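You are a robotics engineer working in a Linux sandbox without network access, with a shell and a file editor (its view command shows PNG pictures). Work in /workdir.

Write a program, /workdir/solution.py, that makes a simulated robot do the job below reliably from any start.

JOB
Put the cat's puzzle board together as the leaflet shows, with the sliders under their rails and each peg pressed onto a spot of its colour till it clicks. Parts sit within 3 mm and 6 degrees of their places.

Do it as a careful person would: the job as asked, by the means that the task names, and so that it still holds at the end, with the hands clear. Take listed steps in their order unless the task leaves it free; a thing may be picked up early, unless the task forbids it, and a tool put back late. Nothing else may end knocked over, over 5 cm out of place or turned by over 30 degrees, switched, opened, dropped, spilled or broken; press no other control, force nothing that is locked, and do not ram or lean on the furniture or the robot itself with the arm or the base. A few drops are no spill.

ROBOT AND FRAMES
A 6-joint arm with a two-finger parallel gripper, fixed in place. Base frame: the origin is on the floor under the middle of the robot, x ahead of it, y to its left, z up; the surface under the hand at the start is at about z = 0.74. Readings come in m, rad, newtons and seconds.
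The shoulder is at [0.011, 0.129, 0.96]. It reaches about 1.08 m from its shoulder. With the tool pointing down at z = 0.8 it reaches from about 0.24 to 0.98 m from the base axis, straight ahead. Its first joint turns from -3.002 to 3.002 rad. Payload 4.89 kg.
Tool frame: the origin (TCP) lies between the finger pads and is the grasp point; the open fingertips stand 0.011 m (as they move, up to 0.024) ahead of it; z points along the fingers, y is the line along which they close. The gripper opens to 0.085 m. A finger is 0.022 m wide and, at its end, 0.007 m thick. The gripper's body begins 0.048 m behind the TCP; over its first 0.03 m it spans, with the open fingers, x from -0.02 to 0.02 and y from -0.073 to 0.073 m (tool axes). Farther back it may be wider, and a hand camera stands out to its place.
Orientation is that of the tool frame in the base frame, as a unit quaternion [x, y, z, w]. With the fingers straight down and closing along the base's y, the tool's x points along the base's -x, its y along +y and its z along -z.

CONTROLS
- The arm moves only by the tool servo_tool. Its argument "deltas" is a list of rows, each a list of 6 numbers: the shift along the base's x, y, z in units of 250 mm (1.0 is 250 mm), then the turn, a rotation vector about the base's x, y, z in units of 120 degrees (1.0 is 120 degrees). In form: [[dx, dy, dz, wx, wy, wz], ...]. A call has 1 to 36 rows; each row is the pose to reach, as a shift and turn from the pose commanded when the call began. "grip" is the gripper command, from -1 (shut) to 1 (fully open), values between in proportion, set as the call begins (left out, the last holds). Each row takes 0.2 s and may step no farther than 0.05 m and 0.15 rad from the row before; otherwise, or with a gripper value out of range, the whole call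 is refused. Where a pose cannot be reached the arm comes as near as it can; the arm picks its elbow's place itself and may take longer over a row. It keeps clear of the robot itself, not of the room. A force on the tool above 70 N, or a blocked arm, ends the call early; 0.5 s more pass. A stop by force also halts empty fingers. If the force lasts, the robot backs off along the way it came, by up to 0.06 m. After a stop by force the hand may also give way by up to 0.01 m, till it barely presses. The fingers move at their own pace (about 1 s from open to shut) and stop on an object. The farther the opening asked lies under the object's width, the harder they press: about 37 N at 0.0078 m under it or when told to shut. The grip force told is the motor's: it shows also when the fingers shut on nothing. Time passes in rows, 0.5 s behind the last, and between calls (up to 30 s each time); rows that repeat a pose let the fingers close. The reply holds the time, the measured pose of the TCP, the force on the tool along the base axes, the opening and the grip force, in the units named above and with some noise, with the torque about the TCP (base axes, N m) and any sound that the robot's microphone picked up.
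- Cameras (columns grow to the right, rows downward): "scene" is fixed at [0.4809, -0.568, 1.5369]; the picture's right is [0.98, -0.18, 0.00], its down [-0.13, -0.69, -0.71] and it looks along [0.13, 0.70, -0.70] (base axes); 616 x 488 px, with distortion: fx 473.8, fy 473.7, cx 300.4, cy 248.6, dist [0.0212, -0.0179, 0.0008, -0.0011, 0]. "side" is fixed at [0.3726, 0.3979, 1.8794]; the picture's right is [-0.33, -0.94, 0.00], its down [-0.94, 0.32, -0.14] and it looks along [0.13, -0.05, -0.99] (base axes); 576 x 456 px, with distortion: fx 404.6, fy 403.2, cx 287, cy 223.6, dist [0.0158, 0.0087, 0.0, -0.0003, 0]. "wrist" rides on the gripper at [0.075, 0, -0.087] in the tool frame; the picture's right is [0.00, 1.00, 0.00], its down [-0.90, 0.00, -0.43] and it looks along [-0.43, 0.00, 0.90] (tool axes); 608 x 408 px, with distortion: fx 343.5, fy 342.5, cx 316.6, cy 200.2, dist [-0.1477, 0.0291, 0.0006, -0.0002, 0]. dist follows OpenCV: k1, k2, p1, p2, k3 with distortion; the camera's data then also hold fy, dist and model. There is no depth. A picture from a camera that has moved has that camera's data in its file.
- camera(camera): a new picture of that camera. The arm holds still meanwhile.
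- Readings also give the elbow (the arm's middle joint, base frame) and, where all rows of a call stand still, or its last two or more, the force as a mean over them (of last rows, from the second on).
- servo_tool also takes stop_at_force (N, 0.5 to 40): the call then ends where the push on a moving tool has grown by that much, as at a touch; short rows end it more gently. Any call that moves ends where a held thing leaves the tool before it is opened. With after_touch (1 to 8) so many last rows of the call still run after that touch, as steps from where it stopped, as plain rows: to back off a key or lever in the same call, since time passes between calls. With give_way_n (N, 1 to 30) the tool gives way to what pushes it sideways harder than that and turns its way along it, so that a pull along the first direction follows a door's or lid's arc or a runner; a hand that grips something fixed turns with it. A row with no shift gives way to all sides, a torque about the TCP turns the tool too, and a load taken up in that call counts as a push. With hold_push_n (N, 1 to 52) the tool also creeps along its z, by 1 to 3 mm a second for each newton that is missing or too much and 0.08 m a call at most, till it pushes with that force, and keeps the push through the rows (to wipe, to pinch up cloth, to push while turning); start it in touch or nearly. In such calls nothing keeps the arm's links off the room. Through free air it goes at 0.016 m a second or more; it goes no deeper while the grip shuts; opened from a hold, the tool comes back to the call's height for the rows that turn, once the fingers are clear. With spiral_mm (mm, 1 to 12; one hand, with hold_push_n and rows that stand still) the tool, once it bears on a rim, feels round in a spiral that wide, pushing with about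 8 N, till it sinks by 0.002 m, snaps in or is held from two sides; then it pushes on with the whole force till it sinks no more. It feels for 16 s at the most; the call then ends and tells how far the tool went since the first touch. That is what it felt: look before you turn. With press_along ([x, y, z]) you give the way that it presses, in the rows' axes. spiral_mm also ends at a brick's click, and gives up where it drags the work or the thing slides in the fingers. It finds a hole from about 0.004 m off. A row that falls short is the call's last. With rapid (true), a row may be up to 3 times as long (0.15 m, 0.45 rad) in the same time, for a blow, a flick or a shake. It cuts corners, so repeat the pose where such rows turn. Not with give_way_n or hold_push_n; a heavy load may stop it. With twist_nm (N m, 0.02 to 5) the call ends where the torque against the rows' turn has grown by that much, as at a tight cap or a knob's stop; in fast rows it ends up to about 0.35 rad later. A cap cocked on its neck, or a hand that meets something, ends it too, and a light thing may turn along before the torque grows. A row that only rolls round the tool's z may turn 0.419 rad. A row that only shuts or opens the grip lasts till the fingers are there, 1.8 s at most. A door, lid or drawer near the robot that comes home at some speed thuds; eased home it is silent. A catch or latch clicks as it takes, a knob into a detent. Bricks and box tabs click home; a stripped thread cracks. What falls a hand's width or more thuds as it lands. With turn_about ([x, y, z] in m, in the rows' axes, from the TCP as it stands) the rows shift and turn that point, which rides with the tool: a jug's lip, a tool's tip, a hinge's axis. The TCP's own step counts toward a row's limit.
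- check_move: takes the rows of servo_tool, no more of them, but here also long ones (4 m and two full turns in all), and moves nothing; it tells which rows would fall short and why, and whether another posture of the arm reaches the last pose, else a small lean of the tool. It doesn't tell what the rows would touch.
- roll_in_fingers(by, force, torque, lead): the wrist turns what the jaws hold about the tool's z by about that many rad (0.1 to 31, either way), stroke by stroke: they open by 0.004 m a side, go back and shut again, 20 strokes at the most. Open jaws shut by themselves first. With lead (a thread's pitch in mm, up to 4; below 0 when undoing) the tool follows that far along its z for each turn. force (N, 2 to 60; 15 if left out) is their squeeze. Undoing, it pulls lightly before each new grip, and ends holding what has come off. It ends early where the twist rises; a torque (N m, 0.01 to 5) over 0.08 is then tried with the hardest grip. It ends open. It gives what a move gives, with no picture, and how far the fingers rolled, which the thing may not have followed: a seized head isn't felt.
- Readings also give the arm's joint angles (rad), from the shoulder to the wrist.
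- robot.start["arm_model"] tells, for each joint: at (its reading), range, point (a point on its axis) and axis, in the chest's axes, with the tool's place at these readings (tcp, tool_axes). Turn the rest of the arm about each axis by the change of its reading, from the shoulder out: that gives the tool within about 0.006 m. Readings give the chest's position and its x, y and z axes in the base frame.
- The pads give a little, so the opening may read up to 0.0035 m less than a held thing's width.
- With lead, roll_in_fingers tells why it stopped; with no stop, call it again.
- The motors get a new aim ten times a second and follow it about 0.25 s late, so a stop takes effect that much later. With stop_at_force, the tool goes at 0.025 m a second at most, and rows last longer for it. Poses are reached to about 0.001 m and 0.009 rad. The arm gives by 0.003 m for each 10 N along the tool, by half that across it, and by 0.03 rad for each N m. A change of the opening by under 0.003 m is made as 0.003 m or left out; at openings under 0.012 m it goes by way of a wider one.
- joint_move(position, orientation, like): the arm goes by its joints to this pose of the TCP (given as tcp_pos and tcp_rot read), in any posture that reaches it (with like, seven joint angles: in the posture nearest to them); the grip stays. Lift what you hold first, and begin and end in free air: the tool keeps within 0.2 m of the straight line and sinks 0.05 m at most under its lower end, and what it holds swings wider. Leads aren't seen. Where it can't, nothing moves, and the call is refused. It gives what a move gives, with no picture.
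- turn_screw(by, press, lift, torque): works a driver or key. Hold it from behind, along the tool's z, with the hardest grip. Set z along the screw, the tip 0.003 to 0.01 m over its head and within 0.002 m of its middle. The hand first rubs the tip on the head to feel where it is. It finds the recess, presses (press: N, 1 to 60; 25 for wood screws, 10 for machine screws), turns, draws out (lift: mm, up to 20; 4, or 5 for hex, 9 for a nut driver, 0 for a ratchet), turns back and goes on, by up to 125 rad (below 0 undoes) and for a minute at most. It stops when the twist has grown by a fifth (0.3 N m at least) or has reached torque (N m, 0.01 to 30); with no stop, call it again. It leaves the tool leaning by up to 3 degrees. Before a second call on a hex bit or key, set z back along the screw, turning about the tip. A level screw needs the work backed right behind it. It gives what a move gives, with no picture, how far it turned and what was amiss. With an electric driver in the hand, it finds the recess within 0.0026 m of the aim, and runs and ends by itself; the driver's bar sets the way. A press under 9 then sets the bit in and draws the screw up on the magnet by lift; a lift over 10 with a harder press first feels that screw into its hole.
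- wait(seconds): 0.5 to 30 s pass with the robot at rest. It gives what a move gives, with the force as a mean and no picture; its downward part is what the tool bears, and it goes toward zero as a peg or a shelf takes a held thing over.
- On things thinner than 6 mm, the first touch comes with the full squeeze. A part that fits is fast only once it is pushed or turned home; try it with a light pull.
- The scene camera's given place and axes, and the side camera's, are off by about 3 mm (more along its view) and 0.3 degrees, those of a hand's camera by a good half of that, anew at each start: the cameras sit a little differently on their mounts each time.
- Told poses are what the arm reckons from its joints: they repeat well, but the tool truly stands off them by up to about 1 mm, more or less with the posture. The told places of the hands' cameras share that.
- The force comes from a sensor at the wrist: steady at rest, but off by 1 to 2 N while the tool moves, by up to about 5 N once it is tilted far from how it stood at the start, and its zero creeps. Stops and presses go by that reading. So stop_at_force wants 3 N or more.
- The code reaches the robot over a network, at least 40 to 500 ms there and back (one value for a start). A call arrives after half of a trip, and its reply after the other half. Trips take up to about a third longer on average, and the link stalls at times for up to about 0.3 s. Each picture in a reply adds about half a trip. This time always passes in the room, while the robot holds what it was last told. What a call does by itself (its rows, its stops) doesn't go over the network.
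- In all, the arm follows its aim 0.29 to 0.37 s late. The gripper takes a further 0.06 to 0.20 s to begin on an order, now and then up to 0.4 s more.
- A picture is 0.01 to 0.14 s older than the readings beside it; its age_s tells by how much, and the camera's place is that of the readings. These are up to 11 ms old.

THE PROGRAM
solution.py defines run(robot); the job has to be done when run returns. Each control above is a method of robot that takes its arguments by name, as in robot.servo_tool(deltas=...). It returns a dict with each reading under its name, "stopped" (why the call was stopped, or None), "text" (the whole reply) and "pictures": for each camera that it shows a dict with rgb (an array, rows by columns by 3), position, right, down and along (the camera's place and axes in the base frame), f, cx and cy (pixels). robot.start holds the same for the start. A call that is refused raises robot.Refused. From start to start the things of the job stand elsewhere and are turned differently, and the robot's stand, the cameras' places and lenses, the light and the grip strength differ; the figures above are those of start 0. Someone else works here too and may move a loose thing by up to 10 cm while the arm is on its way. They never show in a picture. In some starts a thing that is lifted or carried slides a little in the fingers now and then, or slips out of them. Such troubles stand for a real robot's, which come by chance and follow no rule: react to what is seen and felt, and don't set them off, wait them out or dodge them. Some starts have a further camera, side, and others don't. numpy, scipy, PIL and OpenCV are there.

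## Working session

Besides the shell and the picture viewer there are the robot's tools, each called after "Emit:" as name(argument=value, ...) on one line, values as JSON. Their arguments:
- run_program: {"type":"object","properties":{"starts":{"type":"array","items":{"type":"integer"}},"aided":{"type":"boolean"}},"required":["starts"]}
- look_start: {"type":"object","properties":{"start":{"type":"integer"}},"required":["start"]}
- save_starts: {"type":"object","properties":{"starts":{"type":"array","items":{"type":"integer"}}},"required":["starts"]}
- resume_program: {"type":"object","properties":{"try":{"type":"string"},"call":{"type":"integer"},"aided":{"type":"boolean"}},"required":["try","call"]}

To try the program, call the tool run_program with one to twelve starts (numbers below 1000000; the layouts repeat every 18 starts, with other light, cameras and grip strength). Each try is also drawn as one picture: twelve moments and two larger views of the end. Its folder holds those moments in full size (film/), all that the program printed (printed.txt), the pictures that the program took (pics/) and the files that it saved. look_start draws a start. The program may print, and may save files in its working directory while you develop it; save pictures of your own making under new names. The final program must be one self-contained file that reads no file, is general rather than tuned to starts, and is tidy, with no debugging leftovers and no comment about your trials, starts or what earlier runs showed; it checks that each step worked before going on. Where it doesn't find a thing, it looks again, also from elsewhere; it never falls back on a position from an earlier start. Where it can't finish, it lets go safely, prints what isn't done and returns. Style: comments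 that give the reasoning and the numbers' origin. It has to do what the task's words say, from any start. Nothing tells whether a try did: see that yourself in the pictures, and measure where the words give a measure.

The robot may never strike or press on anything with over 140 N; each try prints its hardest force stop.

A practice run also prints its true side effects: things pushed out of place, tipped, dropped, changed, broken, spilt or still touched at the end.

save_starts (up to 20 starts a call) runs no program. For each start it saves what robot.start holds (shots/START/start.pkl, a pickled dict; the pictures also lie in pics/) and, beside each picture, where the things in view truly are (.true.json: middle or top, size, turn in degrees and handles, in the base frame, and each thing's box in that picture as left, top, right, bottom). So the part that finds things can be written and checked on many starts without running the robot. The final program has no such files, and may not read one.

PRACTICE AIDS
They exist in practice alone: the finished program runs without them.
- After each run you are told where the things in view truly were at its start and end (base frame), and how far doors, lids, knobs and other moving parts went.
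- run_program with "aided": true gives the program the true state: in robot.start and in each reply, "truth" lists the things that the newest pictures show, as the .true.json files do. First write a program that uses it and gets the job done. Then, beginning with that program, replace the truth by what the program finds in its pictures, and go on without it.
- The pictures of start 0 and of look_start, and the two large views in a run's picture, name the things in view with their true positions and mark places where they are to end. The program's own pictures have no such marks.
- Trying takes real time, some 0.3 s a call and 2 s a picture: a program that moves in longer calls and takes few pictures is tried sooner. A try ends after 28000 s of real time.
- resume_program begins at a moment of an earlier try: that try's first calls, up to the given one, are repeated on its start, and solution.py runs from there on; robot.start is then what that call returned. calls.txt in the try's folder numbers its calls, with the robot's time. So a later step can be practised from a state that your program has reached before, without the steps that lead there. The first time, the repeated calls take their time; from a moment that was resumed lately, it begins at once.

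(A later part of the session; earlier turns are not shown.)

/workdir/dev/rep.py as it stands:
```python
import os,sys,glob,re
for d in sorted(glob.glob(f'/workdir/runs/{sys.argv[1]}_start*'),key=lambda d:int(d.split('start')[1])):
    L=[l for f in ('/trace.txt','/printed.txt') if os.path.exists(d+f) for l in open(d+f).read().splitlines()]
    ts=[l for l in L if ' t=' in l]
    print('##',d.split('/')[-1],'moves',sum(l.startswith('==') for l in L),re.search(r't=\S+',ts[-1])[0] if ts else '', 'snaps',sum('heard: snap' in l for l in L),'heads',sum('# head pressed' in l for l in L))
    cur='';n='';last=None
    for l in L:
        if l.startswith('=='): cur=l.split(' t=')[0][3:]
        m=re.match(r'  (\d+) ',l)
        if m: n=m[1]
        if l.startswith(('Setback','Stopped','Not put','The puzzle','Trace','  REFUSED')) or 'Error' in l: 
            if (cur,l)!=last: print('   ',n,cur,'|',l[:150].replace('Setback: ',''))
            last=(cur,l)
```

Emit:
run_program(starts=[116,287,244,208,214,256,298,723023,51021,112,270,253], aided=true)

```text
start 116: the program ran to its end; ended at 1223 s after 602 calls; force stops 0; side effects: none; picture: runs/033_start116/film.png
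truly, at the start (base frame, m): puzzle board middle [0.849, 0.036, 0.758], turned -94.0 degrees; red slider middle [0.752, -0.304, 0.753], turned -113.0 degrees; yellow slider middle [0.587, -0.381, 0.753], turned 120.0 degrees; blue slider middle [0.669, -0.35, 0.753], turned 165.0 degrees; stop pin middle [0.614, -0.081, 0.761], turned -91.0 degrees; notched upright middle [0.678, 0.2, 0.782], turned 61.0 degrees; notched upright middle [0.959, 0.456, 0.782], turned -8.0 degrees; notched upright middle [0.903, 0.325, 0.782], turned 50.0 degrees; green treat drum middle [0.685, 0.451, 0.759], turned 60.0 degrees; purple treat drum middle [0.878, 0.417, 0.759], turned 83.0 degrees; treat cup middle [0.57, 0.162, 0.758], turned -167.0 degrees; cup cover middle [0.832, -0.238, 0.755], turned 57.0 degrees; treat cup middle [0.768, 0.348, 0.758], turned -167.0 degrees; cup cover middle [1.026, -0.228, 0.755], turned -155.0 degrees; tall orange peg middle [0.678, -0.107, 0.75], turned -156.0 degrees; short teal peg middle [0.747, -0.184, 0.75], turned -54.0 degrees
truly, at the end (base frame, m): puzzle board middle [0.846, 0.038, 0.758], turned -94.0 degrees; red slider middle [0.79, 0.146, 0.777], turned -94.0 degrees; yellow slider middle [0.786, 0.096, 0.777], turned 86.0 degrees; blue slider middle [0.783, 0.046, 0.777], turned -94.0 degrees; stop pin middle [0.778, -0.005, 0.768], turned -81.0 degrees; notched upright middle [0.92, 0.161, 0.789], turned 86.0 degrees; notched upright middle [0.907, -0.003, 0.789], turned -95.0 degrees; notched upright middle [0.913, 0.079, 0.789], turned 86.0 degrees; green treat drum middle [0.916, 0.121, 0.819], turned 86.0 degrees; purple treat drum middle [0.91, 0.038, 0.82], turned -95.0 degrees; treat cup middle [0.835, -0.079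, 0.765], turned -175.0 degrees; cup cover middle [0.898, -0.084, 0.791], turned 97.0 degrees; treat cup middle [0.899, -0.084, 0.765], turned -174.0 degrees; cup cover middle [0.834, -0.078, 0.791], turned -159.0 degrees; tall orange peg middle [0.858, 0.172, 0.793], turned 26.0 degrees; short teal peg middle [0.855, 0.136, 0.781], turned 162.0 degrees
The puzzle is put together.

start 287: the program ran to its end; ended at 1050 s after 604 calls; force stops 0; side effects: none; picture: runs/033_start287/film.png
truly, at the start (base frame, m): puzzle board middle [0.672, 0.011, 0.758], turned -100.0 degrees; red slider middle [0.572, -0.602, 0.753], turned -9.0 degrees; yellow slider middle [0.481, -0.232, 0.753], turned 71.0 degrees; blue slider middle [0.827, -0.325, 0.753], turned 94.0 degrees; stop pin middle [0.743, -0.351, 0.761], turned 134.0 degrees; notched upright middle [0.614, 0.228, 0.782], turned 100.0 degrees; notched upright middle [0.676, 0.351, 0.782], turned -57.0 degrees; notched upright middle [0.897, 0.373, 0.782], turned 5.0 degrees; green treat drum middle [0.89, 0.156, 0.759], turned 45.0 degrees; purple treat drum middle [0.494, 0.11, 0.759], turned 113.0 degrees; treat cup middle [0.551, 0.338, 0.758], turned -81.0 degrees; cup cover middle [0.708, -0.269, 0.755], turned -127.0 degrees; treat cup middle [0.545, 0.247, 0.758], turned -97.0 degrees; cup cover middle [0.644, -0.444, 0.755], turned 104.0 degrees; tall orange peg middle [0.624, -0.24, 0.75], turned -30.0 degrees; short teal peg middle [0.831, -0.429, 0.75], turned -167.0 degrees
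truly, at the end (base frame, m): puzzle board middle [0.67, 0.013, 0.758], turned -100.0 degrees; red slider middle [0.624, 0.126, 0.777], turned 82.0 degrees; yellow slider middle [0.616, 0.076, 0.777], turned 79.0 degrees; blue slider middle [0.607, 0.026, 0.777], turned 80.0 degrees; stop pin middle [0.599, -0.023, 0.768], turned 154.0 degrees; notched upright middle [0.755, 0.129, 0.789], turned 81.0 degrees; notched upright middle [0.741, 0.048, 0.789], turned -100.0 degrees; notched upright middle [0.727, -0.033, 0.789], turned -100.0 degrees; green treat drum middle [0.747, 0.088, 0.82], turned 80.0 degrees; purple treat drum middle [0.734, 0.008, 0.82], turned 80.0 degrees; treat cup middle [0.649, -0.102, 0.765], turned -122.0 degrees; cup cover middle [0.712, -0.113, 0.791], turned -122.0 degrees; treat cup middle [0.712, -0.113, 0.765], turned -136.0 degrees; cup cover middle [0.648, -0.102, 0.791], turned 124.0 degrees; tall orange peg middle [0.695, 0.146, 0.793], turned -132.0 degrees; short teal peg middle [0.664, -0.037, 0.781], turned -160.0 degrees
The puzzle is put together.

start 244: the program ran to its end; ended at 1437 s after 668 calls; force stops 0; side effects: none; picture: runs/033_start244/film.png
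truly, at the start (base frame, m): puzzle board middle [0.79, 0.0, 0.758], turned -90.0 degrees; red slider middle [0.833, -0.507, 0.753], turned -101.0 degrees; yellow slider middle [0.615, -0.212, 0.753], turned -72.0 degrees; blue slider middle [1.039, -0.406, 0.753], turned -120.0 degrees; stop pin middle [0.819, -0.201, 0.761], turned -172.0 degrees; notched upright middle [0.581, 0.077, 0.782], turned -59.0 degrees; notched upright middle [0.868, 0.221, 0.782], turned -129.0 degrees; notched upright middle [0.804, 0.301, 0.782], turned -36.0 degrees; green treat drum middle [0.988, 0.317, 0.759], turned 35.0 degrees; purple treat drum middle [0.725, 0.226, 0.759], turned -20.0 degrees; treat cup middle [0.62, 0.163, 0.758], turned -177.0 degrees; cup cover middle [0.879, -0.319, 0.755], turned 15.0 degrees; treat cup middle [0.625, 0.347, 0.758], turned -27.0 degrees; cup cover middle [0.716, -0.238, 0.755], turned -89.0 degrees; tall orange peg middle [0.931, -0.127, 0.75], turned -86.0 degrees; short teal peg middle [0.605, -0.125, 0.75], turned -124.0 degrees
truly, at the end (base frame, m): puzzle board middle [0.789, 0.002, 0.758], turned -90.0 degrees; red slider middle [0.725, 0.104, 0.777], turned -90.0 degrees; yellow slider middle [0.725, 0.054, 0.777], turned -91.0 degrees; blue slider middle [0.725, 0.003, 0.777], turned -91.0 degrees; stop pin middle [0.724, -0.046, 0.768], turned -157.0 degrees; notched upright middle [0.853, 0.129, 0.789], turned -90.0 degrees; notched upright middle [0.853, 0.047, 0.789], turned -90.0 degrees; notched upright middle [0.853, -0.035, 0.789], turned -90.0 degrees; green treat drum middle [0.852, 0.089, 0.819], turned -90.0 degrees; purple treat drum middle [0.852, 0.006, 0.82], turned -90.0 degrees; treat cup middle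 [0.85, -0.118, 0.765], turned 167.0 degrees; cup cover middle [0.785, -0.117, 0.791], turned 30.0 degrees; treat cup middle [0.786, -0.117, 0.765], turned -58.0 degrees; cup cover middle [0.849, -0.117, 0.791], turned -74.0 degrees; tall orange peg middle [0.791, 0.063, 0.793], turned 99.0 degrees; short teal peg middle [0.791, 0.1, 0.781], turned 90.0 degrees
The puzzle is put together.

start 208: the program ran to its end; ended at 1297 s after 642 calls; force stops 0; side effects: none; picture: runs/033_start208/film.png
truly, at the start (base frame, m): puzzle board middle [0.79, 0.0, 0.758], turned -90.0 degrees; red slider middle [0.833, -0.507, 0.753], turned -101.0 degrees; yellow slider middle [0.615, -0.212, 0.753], turned -72.0 degrees; blue slider middle [1.039, -0.406, 0.753], turned -120.0 degrees; stop pin middle [0.819, -0.201, 0.761], turned -172.0 degrees; notched upright middle [0.581, 0.077, 0.782], turned -59.0 degrees; notched upright middle [0.868, 0.221, 0.782], turned -129.0 degrees; notched upright middle [0.804, 0.301, 0.782], turned -36.0 degrees; green treat drum middle [0.988, 0.317, 0.759], turned 35.0 degrees; purple treat drum middle [0.725, 0.226, 0.759], turned -20.0 degrees; treat cup middle [0.62, 0.163, 0.758], turned -177.0 degrees; cup cover middle [0.879, -0.319, 0.755], turned 15.0 degrees; treat cup middle [0.625, 0.347, 0.758], turned -27.0 degrees; cup cover middle [0.716, -0.238, 0.755], turned -89.0 degrees; tall orange peg middle [0.931, -0.127, 0.75], turned -86.0 degrees; short teal peg middle [0.605, -0.125, 0.75], turned -124.0 degrees
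truly, at the end (base frame, m): puzzle board middle [0.79, 0.0, 0.758], turned -90.0 degrees; red slider middle [0.726, 0.103, 0.777], turned -90.0 degrees; yellow slider middle [0.727, 0.053, 0.777], turned -90.0 degrees; blue slider middle [0.727, 0.003, 0.777], turned -91.0 degrees; stop pin middle [0.726, -0.048, 0.768], turned -157.0 degrees; notched upright middle [0.854, 0.128, 0.789], turned -90.0 degrees; notched upright middle [0.854, 0.046, 0.789], turned -90.0 degrees; notched upright middle [0.854, -0.036, 0.789], turned -90.0 degrees; green treat drum middle [0.854, 0.088, 0.819], turned -90.0 degrees; purple treat drum middle [0.854, 0.006, 0.82], turned -90.0 degrees; treat cup middle [0.852, -0.118, 0.765], turned 167.0 degrees; cup cover middle [0.788, -0.118, 0.791], turned 30.0 degrees; treat cup middle [0.788, -0.118, 0.765], turned -58.0 degrees; cup cover middle [0.852, -0.118, 0.791], turned -74.0 degrees; tall orange peg middle [0.792, 0.135, 0.793], turned 140.0 degrees; short teal peg middle [0.792, 0.098, 0.781], turned 90.0 degrees
The puzzle is put together.

start 214: the program ran to its end; ended at 1073 s after 565 calls; force stops 0; side effects: none; picture: runs/033_start214/film.png
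truly, at the start (base frame, m): puzzle board middle [0.766, 0.045, 0.758], turned 1.0 degrees; red slider middle [0.655, -0.271, 0.753], turned -162.0 degrees; yellow slider middle [0.673, -0.442, 0.753], turned -68.0 degrees; blue slider middle [0.845, -0.413, 0.753], turned 127.0 degrees; stop pin middle [0.868, -0.342, 0.761], turned 70.0 degrees; notched upright middle [0.889, 0.415, 0.782], turned -27.0 degrees; notched upright middle [0.859, 0.255, 0.782], turned 92.0 degrees; notched upright middle [0.656, 0.379, 0.782], turned 105.0 degrees; green treat drum middle [0.793, 0.4, 0.759], turned -10.0 degrees; purple treat drum middle [0.746, 0.212, 0.759], turned -26.0 degrees; treat cup middle [0.632, 0.239, 0.758], turned 26.0 degrees; cup cover middle [1.013, -0.303, 0.755], turned 150.0 degrees; treat cup middle [0.767, 0.297, 0.758], turned 169.0 degrees; cup cover middle [0.738, -0.241, 0.755], turned -101.0 degrees; tall orange peg middle [0.689, -0.15, 0.75], turned -30.0 degrees; short teal peg middle [0.917, -0.326, 0.75], turned 61.0 degrees
truly, at the end (base frame, m): puzzle board middle [0.766, 0.045, 0.758], turned 1.0 degrees; red slider middle [0.664, -0.021, 0.777], turned -179.0 degrees; yellow slider middle [0.715, -0.021, 0.777], turned 1.0 degrees; blue slider middle [0.765, -0.019, 0.777], turned -177.0 degrees; stop pin middle [0.814, -0.018, 0.768], turned 86.0 degrees; notched upright middle [0.801, 0.109, 0.789], turned -179.0 degrees; notched upright middle [0.637, 0.107, 0.789], turned 1.0 degrees; notched upright middle [0.719, 0.108, 0.79], turned 1.0 degrees; green treat drum middle [0.679, 0.107, 0.819], turned 1.0 degrees; purple treat drum middle [0.76, 0.109, 0.819], turned 1.0 degrees; treat cup middle [0.883, 0.108,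 0.765], turned 12.0 degrees; cup cover middle [0.884, 0.044, 0.791], turned 166.0 degrees; treat cup middle [0.884, 0.045, 0.765], turned 110.0 degrees; cup cover middle [0.883, 0.109, 0.791], turned -70.0 degrees; tall orange peg middle [0.631, 0.044, 0.793], turned 166.0 degrees; short teal peg middle [0.816, 0.048, 0.781], turned -50.0 degrees
The puzzle is put together.

start 256: the program ran to its end; ended at 1130 s after 616 calls; force stops 0; side effects: none; picture: runs/033_start256/film.png
truly, at the start (base frame, m): puzzle board middle [0.686, -0.153, 0.758], turned -173.0 degrees; red slider middle [0.722, -0.556, 0.753], turned 112.0 degrees; yellow slider middle [0.589, -0.572, 0.753], turned 167.0 degrees; blue slider middle [0.687, -0.429, 0.753], turned -69.0 degrees; stop pin middle [0.576, -0.307, 0.761], turned 130.0 degrees; notched upright middle [0.569, 0.137, 0.782], turned 151.0 degrees; notched upright middle [0.487, -0.026, 0.782], turned -18.0 degrees; notched upright middle [0.822, 0.193, 0.782], turned -29.0 degrees; green treat drum middle [0.864, 0.069, 0.759], turned 8.0 degrees; purple treat drum middle [0.716, 0.047, 0.759], turned -4.0 degrees; treat cup middle [0.585, 0.046, 0.758], turned -94.0 degrees; cup cover middle [0.503, -0.375, 0.755], turned -82.0 degrees; treat cup middle [0.619, 0.208, 0.758], turned -72.0 degrees; cup cover middle [0.651, -0.344, 0.755], turned -125.0 degrees; tall orange peg middle [0.576, -0.506, 0.75], turned -14.0 degrees; short teal peg middle [0.891, -0.509, 0.75], turned 122.0 degrees
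truly, at the end (base frame, m): puzzle board middle [0.684, -0.154, 0.758], turned -174.0 degrees; red slider middle [0.779, -0.08, 0.777], turned -174.0 degrees; yellow slider middle [0.729, -0.085, 0.777], turned -174.0 degrees; blue slider middle [0.679, -0.091, 0.777], turned 7.0 degrees; stop pin middle [0.629, -0.096, 0.768], turned 151.0 degrees; notched upright middle [0.655, -0.222, 0.789], turned -174.0 degrees; notched upright middle [0.818, -0.204, 0.789], turned 6.0 degrees; notched upright middle [0.736, -0.213, 0.789], turned -173.0 degrees; green treat drum middle [0.777, -0.209, 0.82], turned 6.0 degrees; purple treat drum middle [0.695, -0.217, 0.819], turned 6.0 degrees; treat cup middle [0.573, -0.228, 0.765], turned -117.0 degrees; cup cover middle [0.566, -0.166, 0.791], turned -31.0 degrees; treat cup middle [0.567, -0.166, 0.765], turned -129.0 degrees; cup cover middle [0.573, -0.228, 0.791], turned -119.0 degrees; tall orange peg middle [0.745, -0.15, 0.793], turned 140.0 degrees; short teal peg middle [0.782, -0.146, 0.781], turned -129.0 degrees
The puzzle is put together.

start 298: the program ran to its end; ended at 1094 s after 617 calls; force stops 0; side effects: none; picture: runs/033_start298/film.png
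truly, at the start (base frame, m): puzzle board middle [0.79, 0.0, 0.758], turned -90.0 degrees; red slider middle [0.833, -0.508, 0.753], turned -101.0 degrees; yellow slider middle [0.615, -0.212, 0.753], turned -72.0 degrees; blue slider middle [1.039, -0.406, 0.753], turned -120.0 degrees; stop pin middle [0.819, -0.201, 0.761], turned -172.0 degrees; notched upright middle [0.581, 0.077, 0.782], turned -59.0 degrees; notched upright middle [0.868, 0.221, 0.782], turned -129.0 degrees; notched upright middle [0.804, 0.301, 0.782], turned -36.0 degrees; green treat drum middle [0.988, 0.317, 0.759], turned 35.0 degrees; purple treat drum middle [0.725, 0.226, 0.759], turned -20.0 degrees; treat cup middle [0.62, 0.163, 0.758], turned -177.0 degrees; cup cover middle [0.879, -0.319, 0.755], turned 15.0 degrees; treat cup middle [0.625, 0.347, 0.758], turned -27.0 degrees; cup cover middle [0.716, -0.238, 0.755], turned -89.0 degrees; tall orange peg middle [0.931, -0.127, 0.75], turned -86.0 degrees; short teal peg middle [0.604, -0.125, 0.75], turned -124.0 degrees
truly, at the end (base frame, m): puzzle board middle [0.789, 0.0, 0.758], turned -90.0 degrees; red slider middle [0.725, 0.105, 0.777], turned -90.0 degrees; yellow slider middle [0.725, 0.054, 0.777], turned -91.0 degrees; blue slider middle [0.725, 0.002, 0.777], turned -90.0 degrees; stop pin middle [0.725, -0.047, 0.768], turned -157.0 degrees; notched upright middle [0.853, 0.128, 0.789], turned -90.0 degrees; notched upright middle [0.853, 0.046, 0.789], turned -90.0 degrees; notched upright middle [0.853, -0.036, 0.789], turned -90.0 degrees; green treat drum middle [0.853, 0.088, 0.819], turned -90.0 degrees; purple treat drum middle [0.853, 0.005, 0.82], turned -90.0 degrees; treat cup middle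 [0.851, -0.118, 0.765], turned 167.0 degrees; cup cover middle [0.787, -0.117, 0.791], turned 30.0 degrees; treat cup middle [0.788, -0.118, 0.765], turned -58.0 degrees; cup cover middle [0.851, -0.118, 0.791], turned -74.0 degrees; tall orange peg middle [0.792, 0.135, 0.793], turned -141.0 degrees; short teal peg middle [0.791, 0.098, 0.781], turned 105.0 degrees
The puzzle is put together.

start 723023: the program ran to its end; ended at 964 s after 551 calls; force stops 0; side effects: none; picture: runs/033_start723023/film.png
truly, at the start (base frame, m): puzzle board middle [0.672, 0.011, 0.758], turned -100.0 degrees; red slider middle [0.572, -0.602, 0.753], turned -9.0 degrees; yellow slider middle [0.481, -0.232, 0.753], turned 71.0 degrees; blue slider middle [0.827, -0.325, 0.753], turned 94.0 degrees; stop pin middle [0.743, -0.351, 0.761], turned 134.0 degrees; notched upright middle [0.614, 0.228, 0.782], turned 100.0 degrees; notched upright middle [0.676, 0.351, 0.782], turned -57.0 degrees; notched upright middle [0.897, 0.373, 0.782], turned 5.0 degrees; green treat drum middle [0.89, 0.156, 0.759], turned 45.0 degrees; purple treat drum middle [0.494, 0.11, 0.759], turned 113.0 degrees; treat cup middle [0.551, 0.338, 0.758], turned -81.0 degrees; cup cover middle [0.708, -0.269, 0.755], turned -127.0 degrees; treat cup middle [0.545, 0.247, 0.758], turned -97.0 degrees; cup cover middle [0.644, -0.444, 0.755], turned 104.0 degrees; tall orange peg middle [0.624, -0.24, 0.75], turned -30.0 degrees; short teal peg middle [0.831, -0.429, 0.75], turned -167.0 degrees
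truly, at the end (base frame, m): puzzle board middle [0.672, 0.012, 0.758], turned -100.0 degrees; red slider middle [0.627, 0.124, 0.777], turned 80.0 degrees; yellow slider middle [0.618, 0.075, 0.777], turned 80.0 degrees; blue slider middle [0.61, 0.025, 0.777], turned 80.0 degrees; stop pin middle [0.601, -0.025, 0.768], turned 154.0 degrees; notched upright middle [0.758, 0.126, 0.789], turned 80.0 degrees; notched upright middle [0.744, 0.045, 0.789], turned -100.0 degrees; notched upright middle [0.729, -0.035, 0.789], turned -100.0 degrees; green treat drum middle [0.751, 0.085, 0.819], turned 80.0 degrees; purple treat drum middle [0.737, 0.005, 0.819], turned 80.0 degrees; treat cup middle [0.65, -0.105, 0.765], turned -122.0 degrees; cup cover middle [0.713, -0.116, 0.791], turned -123.0 degrees; treat cup middle [0.713, -0.116, 0.765], turned -136.0 degrees; cup cover middle [0.649, -0.105, 0.791], turned 124.0 degrees; tall orange peg middle [0.698, 0.144, 0.793], turned -130.0 degrees; short teal peg middle [0.666, -0.038, 0.782], turned -75.0 degrees
The puzzle is put together.

start 51021: the program ran to its end; ended at 1172 s after 649 calls; force stops 0; side effects: none; picture: runs/033_start51021/film.png
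truly, at the start (base frame, m): puzzle board middle [0.838, 0.084, 0.758], turned -89.0 degrees; red slider middle [1.044, -0.3, 0.753], turned 95.0 degrees; yellow slider middle [0.764, -0.404, 0.753], turned 171.0 degrees; blue slider middle [0.975, -0.371, 0.753], turned -18.0 degrees; stop pin middle [0.637, 0.163, 0.761], turned -179.0 degrees; notched upright middle [0.766, 0.322, 0.782], turned 30.0 degrees; notched upright middle [0.974, 0.092, 0.782], turned 178.0 degrees; notched upright middle [0.972, 0.281, 0.782], turned -54.0 degrees; green treat drum middle [0.668, 0.384, 0.759], turned 107.0 degrees; purple treat drum middle [0.694, 0.544, 0.759], turned -35.0 degrees; treat cup middle [0.949, 0.346, 0.758], turned 79.0 degrees; cup cover middle [0.835, -0.238, 0.755], turned -121.0 degrees; treat cup middle [0.669, 0.221, 0.758], turned 151.0 degrees; cup cover middle [0.655, 0.087, 0.755], turned -116.0 degrees; tall orange peg middle [0.746, -0.319, 0.75], turned 76.0 degrees; short teal peg middle [0.779, -0.156, 0.75], turned 50.0 degrees
truly, at the end (base frame, m): puzzle board middle [0.834, 0.081, 0.758], turned -89.0 degrees; red slider middle [0.769, 0.183, 0.777], turned 91.0 degrees; yellow slider middle [0.77, 0.133, 0.777], turned -88.0 degrees; blue slider middle [0.771, 0.082, 0.777], turned 91.0 degrees; stop pin middle [0.771, 0.032, 0.768], turned 170.0 degrees; notched upright middle [0.899, 0.045, 0.789], turned 91.0 degrees; notched upright middle [0.897, 0.209, 0.789], turned -89.0 degrees; notched upright middle [0.898, 0.127, 0.789], turned -89.0 degrees; green treat drum middle [0.899, 0.168, 0.819], turned 91.0 degrees; purple treat drum middle [0.898, 0.086, 0.82], turned -89.0 degrees; treat cup middle [0.898, -0.037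, 0.765], turned 65.0 degrees; cup cover middle [0.898, -0.036, 0.791], turned -105.0 degrees; treat cup middle [0.834, -0.038, 0.765], turned 121.0 degrees; cup cover middle [0.834, -0.037, 0.791], turned -130.0 degrees; tall orange peg middle [0.837, 0.068, 0.793], turned -104.0 degrees; short teal peg middle [0.835, 0.179, 0.781], turned -179.0 degrees
The puzzle is put together.

start 112: the program ran to its end; ended at 1257 s after 674 calls; force stops 0; side effects: none; picture: runs/033_start112/film.png
truly, at the start (base frame, m): puzzle board middle [0.686, -0.153, 0.758], turned -173.0 degrees; red slider middle [0.722, -0.556, 0.753], turned 112.0 degrees; yellow slider middle [0.589, -0.572, 0.753], turned 167.0 degrees; blue slider middle [0.687, -0.429, 0.753], turned -69.0 degrees; stop pin middle [0.576, -0.307, 0.761], turned 130.0 degrees; notched upright middle [0.569, 0.137, 0.782], turned 151.0 degrees; notched upright middle [0.487, -0.026, 0.782], turned -18.0 degrees; notched upright middle [0.822, 0.193, 0.782], turned -29.0 degrees; green treat drum middle [0.864, 0.069, 0.759], turned 8.0 degrees; purple treat drum middle [0.716, 0.047, 0.759], turned -4.0 degrees; treat cup middle [0.585, 0.046, 0.758], turned -94.0 degrees; cup cover middle [0.503, -0.375, 0.755], turned -82.0 degrees; treat cup middle [0.619, 0.208, 0.758], turned -72.0 degrees; cup cover middle [0.651, -0.344, 0.755], turned -125.0 degrees; tall orange peg middle [0.576, -0.506, 0.75], turned -14.0 degrees; short teal peg middle [0.891, -0.509, 0.75], turned 122.0 degrees
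truly, at the end (base frame, m): puzzle board middle [0.684, -0.15, 0.758], turned -174.0 degrees; red slider middle [0.779, -0.075, 0.777], turned -174.0 degrees; yellow slider middle [0.73, -0.08, 0.777], turned -174.0 degrees; blue slider middle [0.679, -0.086, 0.777], turned 6.0 degrees; stop pin middle [0.629, -0.092, 0.768], turned 151.0 degrees; notched upright middle [0.655, -0.218, 0.789], turned -174.0 degrees; notched upright middle [0.818, -0.2, 0.789], turned 6.0 degrees; notched upright middle [0.737, -0.209, 0.789], turned -174.0 degrees; green treat drum middle [0.779, -0.203, 0.819], turned 6.0 degrees; purple treat drum middle [0.697, -0.214, 0.819], turned 6.0 degrees; treat cup middle [0.574, -0.224, 0.765], turned -117.0 degrees; cup cover middle [0.566, -0.163, 0.791], turned -65.0 degrees; treat cup middle [0.566, -0.162, 0.765], turned -112.0 degrees; cup cover middle [0.573, -0.224, 0.791], turned -119.0 degrees; tall orange peg middle [0.745, -0.146, 0.793], turned 101.0 degrees; short teal peg middle [0.782, -0.142, 0.781], turned -84.0 degrees
The puzzle is put together.

start 270: the program ran to its end; ended at 1033 s after 590 calls; force stops 0; side effects: none; picture: runs/033_start270/film.png
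truly, at the start (base frame, m): puzzle board middle [0.756, 0.275, 0.758], turned 95.0 degrees; red slider middle [0.635, -0.235, 0.753], turned 100.0 degrees; yellow slider middle [0.592, -0.073, 0.753], turned -174.0 degrees; blue slider middle [0.534, 0.01, 0.753], turned 111.0 degrees; stop pin middle [0.561, 0.211, 0.761], turned -42.0 degrees; notched upright middle [0.777, 0.518, 0.782], turned 13.0 degrees; notched upright middle [0.833, 0.574, 0.782], turned -147.0 degrees; notched upright middle [0.681, 0.526, 0.782], turned -60.0 degrees; green treat drum middle [0.6, 0.543, 0.759], turned -66.0 degrees; purple treat drum middle [0.668, 0.645, 0.759], turned -11.0 degrees; treat cup middle [0.589, 0.363, 0.758], turned -66.0 degrees; cup cover middle [0.681, -0.024, 0.755], turned -8.0 degrees; treat cup middle [0.511, 0.659, 0.758], turned -171.0 degrees; cup cover middle [0.556, 0.115, 0.755], turned -109.0 degrees; tall orange peg middle [0.824, 0.049, 0.75], turned -28.0 degrees; short teal peg middle [0.777, -0.183, 0.75], turned -145.0 degrees
truly, at the end (base frame, m): puzzle board middle [0.753, 0.272, 0.758], turned 96.0 degrees; red slider middle [0.827, 0.177, 0.777], turned 96.0 degrees; yellow slider middle [0.822, 0.227, 0.777], turned -84.0 degrees; blue slider middle [0.817, 0.277, 0.777], turned 95.0 degrees; stop pin middle [0.812, 0.326, 0.768], turned -36.0 degrees; notched upright middle [0.703, 0.138, 0.789], turned -84.0 degrees; notched upright middle [0.685, 0.301, 0.789], turned 96.0 degrees; notched upright middle [0.694, 0.219, 0.789], turned -84.0 degrees; green treat drum middle [0.698, 0.179, 0.819], turned 96.0 degrees; purple treat drum middle [0.69, 0.26, 0.82], turned 96.0 degrees; treat cup middle [0.678, 0.383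, 0.765], turned -78.0 degrees; cup cover middle [0.743, 0.389, 0.791], turned 29.0 degrees; treat cup middle [0.742, 0.389, 0.765], turned 165.0 degrees; cup cover middle [0.679, 0.383, 0.791], turned -88.0 degrees; tall orange peg middle [0.757, 0.211, 0.793], turned -105.0 degrees; short teal peg middle [0.745, 0.321, 0.781], turned -24.0 degrees
The puzzle is put together.

start 253: the program ran to its end; ended at 1103 s after 641 calls; force stops 0; side effects: none; picture: runs/033_start253/film.png
truly, at the start (base frame, m): puzzle board middle [0.809, 0.105, 0.758], turned -90.0 degrees; red slider middle [0.635, -0.208, 0.753], turned 26.0 degrees; yellow slider middle [0.905, -0.272, 0.753], turned -180.0 degrees; blue slider middle [0.745, -0.29, 0.753], turned 54.0 degrees; stop pin middle [0.698, -0.214, 0.761], turned 78.0 degrees; notched upright middle [0.852, 0.47, 0.782], turned -180.0 degrees; notched upright middle [0.661, 0.302, 0.782], turned 123.0 degrees; notched upright middle [0.78, 0.397, 0.782], turned 179.0 degrees; green treat drum middle [0.971, 0.377, 0.759], turned -42.0 degrees; purple treat drum middle [0.903, 0.57, 0.759], turned 144.0 degrees; treat cup middle [0.869, 0.396, 0.758], turned 112.0 degrees; cup cover middle [0.654, -0.338, 0.755], turned 80.0 degrees; treat cup middle [0.649, 0.232, 0.758], turned 38.0 degrees; cup cover middle [0.821, -0.251, 0.755], turned 2.0 degrees; tall orange peg middle [0.618, 0.013, 0.75], turned 15.0 degrees; short teal peg middle [0.872, -0.1, 0.75], turned -96.0 degrees
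truly, at the end (base frame, m): puzzle board middle [0.807, 0.106, 0.758], turned -90.0 degrees; red slider middle [0.742, 0.21, 0.777], turned 90.0 degrees; yellow slider middle [0.742, 0.159, 0.777], turned -90.0 degrees; blue slider middle [0.742, 0.109, 0.777], turned 90.0 degrees; stop pin middle [0.743, 0.058, 0.768], turned 108.0 degrees; notched upright middle [0.87, 0.07, 0.789], turned 89.0 degrees; notched upright middle [0.871, 0.234, 0.789], turned 90.0 degrees; notched upright middle [0.871, 0.152, 0.789], turned 90.0 degrees; green treat drum middle [0.87, 0.193, 0.819], turned -90.0 degrees; purple treat drum middle [0.87, 0.111, 0.82], turned 89.0 degrees; treat cup middle [0.868, -0.013, 0.765], turned 82.0 degrees; cup cover middle [0.804, -0.012, 0.791], turned 110.0 degrees; treat cup middle [0.804, -0.012, 0.765], turned 8.0 degrees; cup cover middle [0.868, -0.012, 0.791], turned 13.0 degrees; tall orange peg middle [0.809, 0.167, 0.793], turned -106.0 degrees; short teal peg middle [0.809, 0.204, 0.781], turned -177.0 degrees
The puzzle is put together.
```

```bash
cd /workdir/dev && python rep.py 033 2>&1 | head -100; ls; cat build.sh
```

```text
## 033_start112 moves 32 t=1257.0 snaps 6 heads 0
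    172 teal peg | the teal peg is no longer where it was
    251 teal peg | stopped in row 16: the held thing left the tool; the commanded pose is now the measured one
    273 teal peg | stopped in row 19: the held thing left the tool; the commanded pose is now the measured one
    387 orange peg | stopped in row 2: the held thing left the tool; the commanded pose is now the measured one
    674 cover | The puzzle is put together.
## 033_start116 moves 27 t=1222.4 snaps 6 heads 0
    501 cup | stopped in row 6: the held thing left the tool; the commanded pose is now the measured one
    602 cover | The puzzle is put together.
## 033_start208 moves 31 t=1296.5 snaps 6 heads 0
    29 red slider | stopped in row 15: the held thing left the tool; the commanded pose is now the measured one
    396 orange peg | the board is no longer where it was
    642 cover | The puzzle is put together.
## 033_start214 moves 27 t=1072.8 snaps 6 heads 0
    424 purple drum | the purple drum is no longer where it was
    565 cover | The puzzle is put together.
## 033_start244 moves 32 t=1436.7 snaps 6 heads 0
    105 blue slider | the blue slider doesn't sit in its place
    442 upright | the upright is no longer where it was
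    668 cover | The puzzle is put together.
## 033_start253 moves 31 t=1102.9 snaps 6 heads 0
    73 blue slider | the jaws didn't get the blue slider
    248 teal peg | stopped in row 8: the held thing left the tool; the commanded pose is now the measured one
    641 cover | The puzzle is put together.
## 033_start256 moves 29 t=1130.2 snaps 6 heads 0
    52 yellow slider | the jaws didn't get the yellow slider
    532 cup | stopped in row 15: the held thing left the tool; the commanded pose is now the measured one
    616 cover | The puzzle is put together.
## 033_start270 moves 28 t=1033.1 snaps 6 heads 0
    590 cover | The puzzle is put together.
## 033_start287 moves 29 t=1050.4 snaps 6 heads 0
    113 teal peg | the board is no longer where it was
    442 upright | stopped in row 10: the held thing left the tool; the commanded pose is now the measured one
    604 cover | The puzzle is put together.
## 033_start298 moves 30 t=1094.3 snaps 6 heads 0
    617 cover | The puzzle is put together.
## 033_start51021 moves 30 t=1171.7 snaps 6 heads 0
    45 red slider | stopped in row 4: the held thing left the tool; the commanded pose is now the measured one
    128 blue slider | the blue slider doesn't sit in its place
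    226 teal peg | stopped in row 15: the held thing left the tool; the commanded pose is now the measured one
    309 orange peg | stopped in row 16: the held thing left the tool; the commanded pose is now the measured one
    649 cover | The puzzle is put together.
## 033_start723023 moves 26 t=964.4 snaps 6 heads 0
    551 cover | The puzzle is put together.
_all.py
before_tidy.py
board.pkl
build.sh
colours.py
debug.py
e20.py
e21.py
e22.py
e23.py
e24.py
e30.py
e31.py
e32.py
e33.py
ed.py
ends.py
final_021.py
fitboard.py
geo.py
h1.py
held.py
lib.py
ls_truth.py
meas.py
moved.py
pix.pkl
pix.py
rect.py
rep.py
shapes_fit.py
solution_010.py
src
src_007
src_008
src_009
src_010
src_015
src_020
src_021
src_022
t0.py
t021.txt
t1.py
t10.py
t11.py
t12.py
t13.py
t14.py
t15.py
t16.py
t17.py
t18.py
t19.py
t2.py
t20.py
t21.py
t22.py
t3.py
t30.py
t31.py
t32.py
t33.py
t4.py
t40.py
t41.py
t42.py
t43.py
t44.py
t45.py
t46.py
t47.out
t47.py
t48.py
t49.py
t5.py
t50.py
t6.py
t7.py
t8.py
t9.py
tidy1.py
tr.py
v
world10.pkl
world12.pkl
world13.pkl
world14.pkl
world16.pkl
world17.pkl
world2.pkl
world4.pkl
world5.pkl
world6.pkl
world7.pkl
world9.pkl
x1.py
x2.py
x3.py
x4.py
xlib.py
#!/bin/sh
cd /workdir/dev
if [ "$1" = final ]; then cat src/*.py | grep -v '^ *note(' > ../solution.py; else cat src/*.py debug.py > ../solution.py; fi
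python -c "import ast;ast.parse(open('/workdir/solution.py').read())" && wc -l ../solution.py
```

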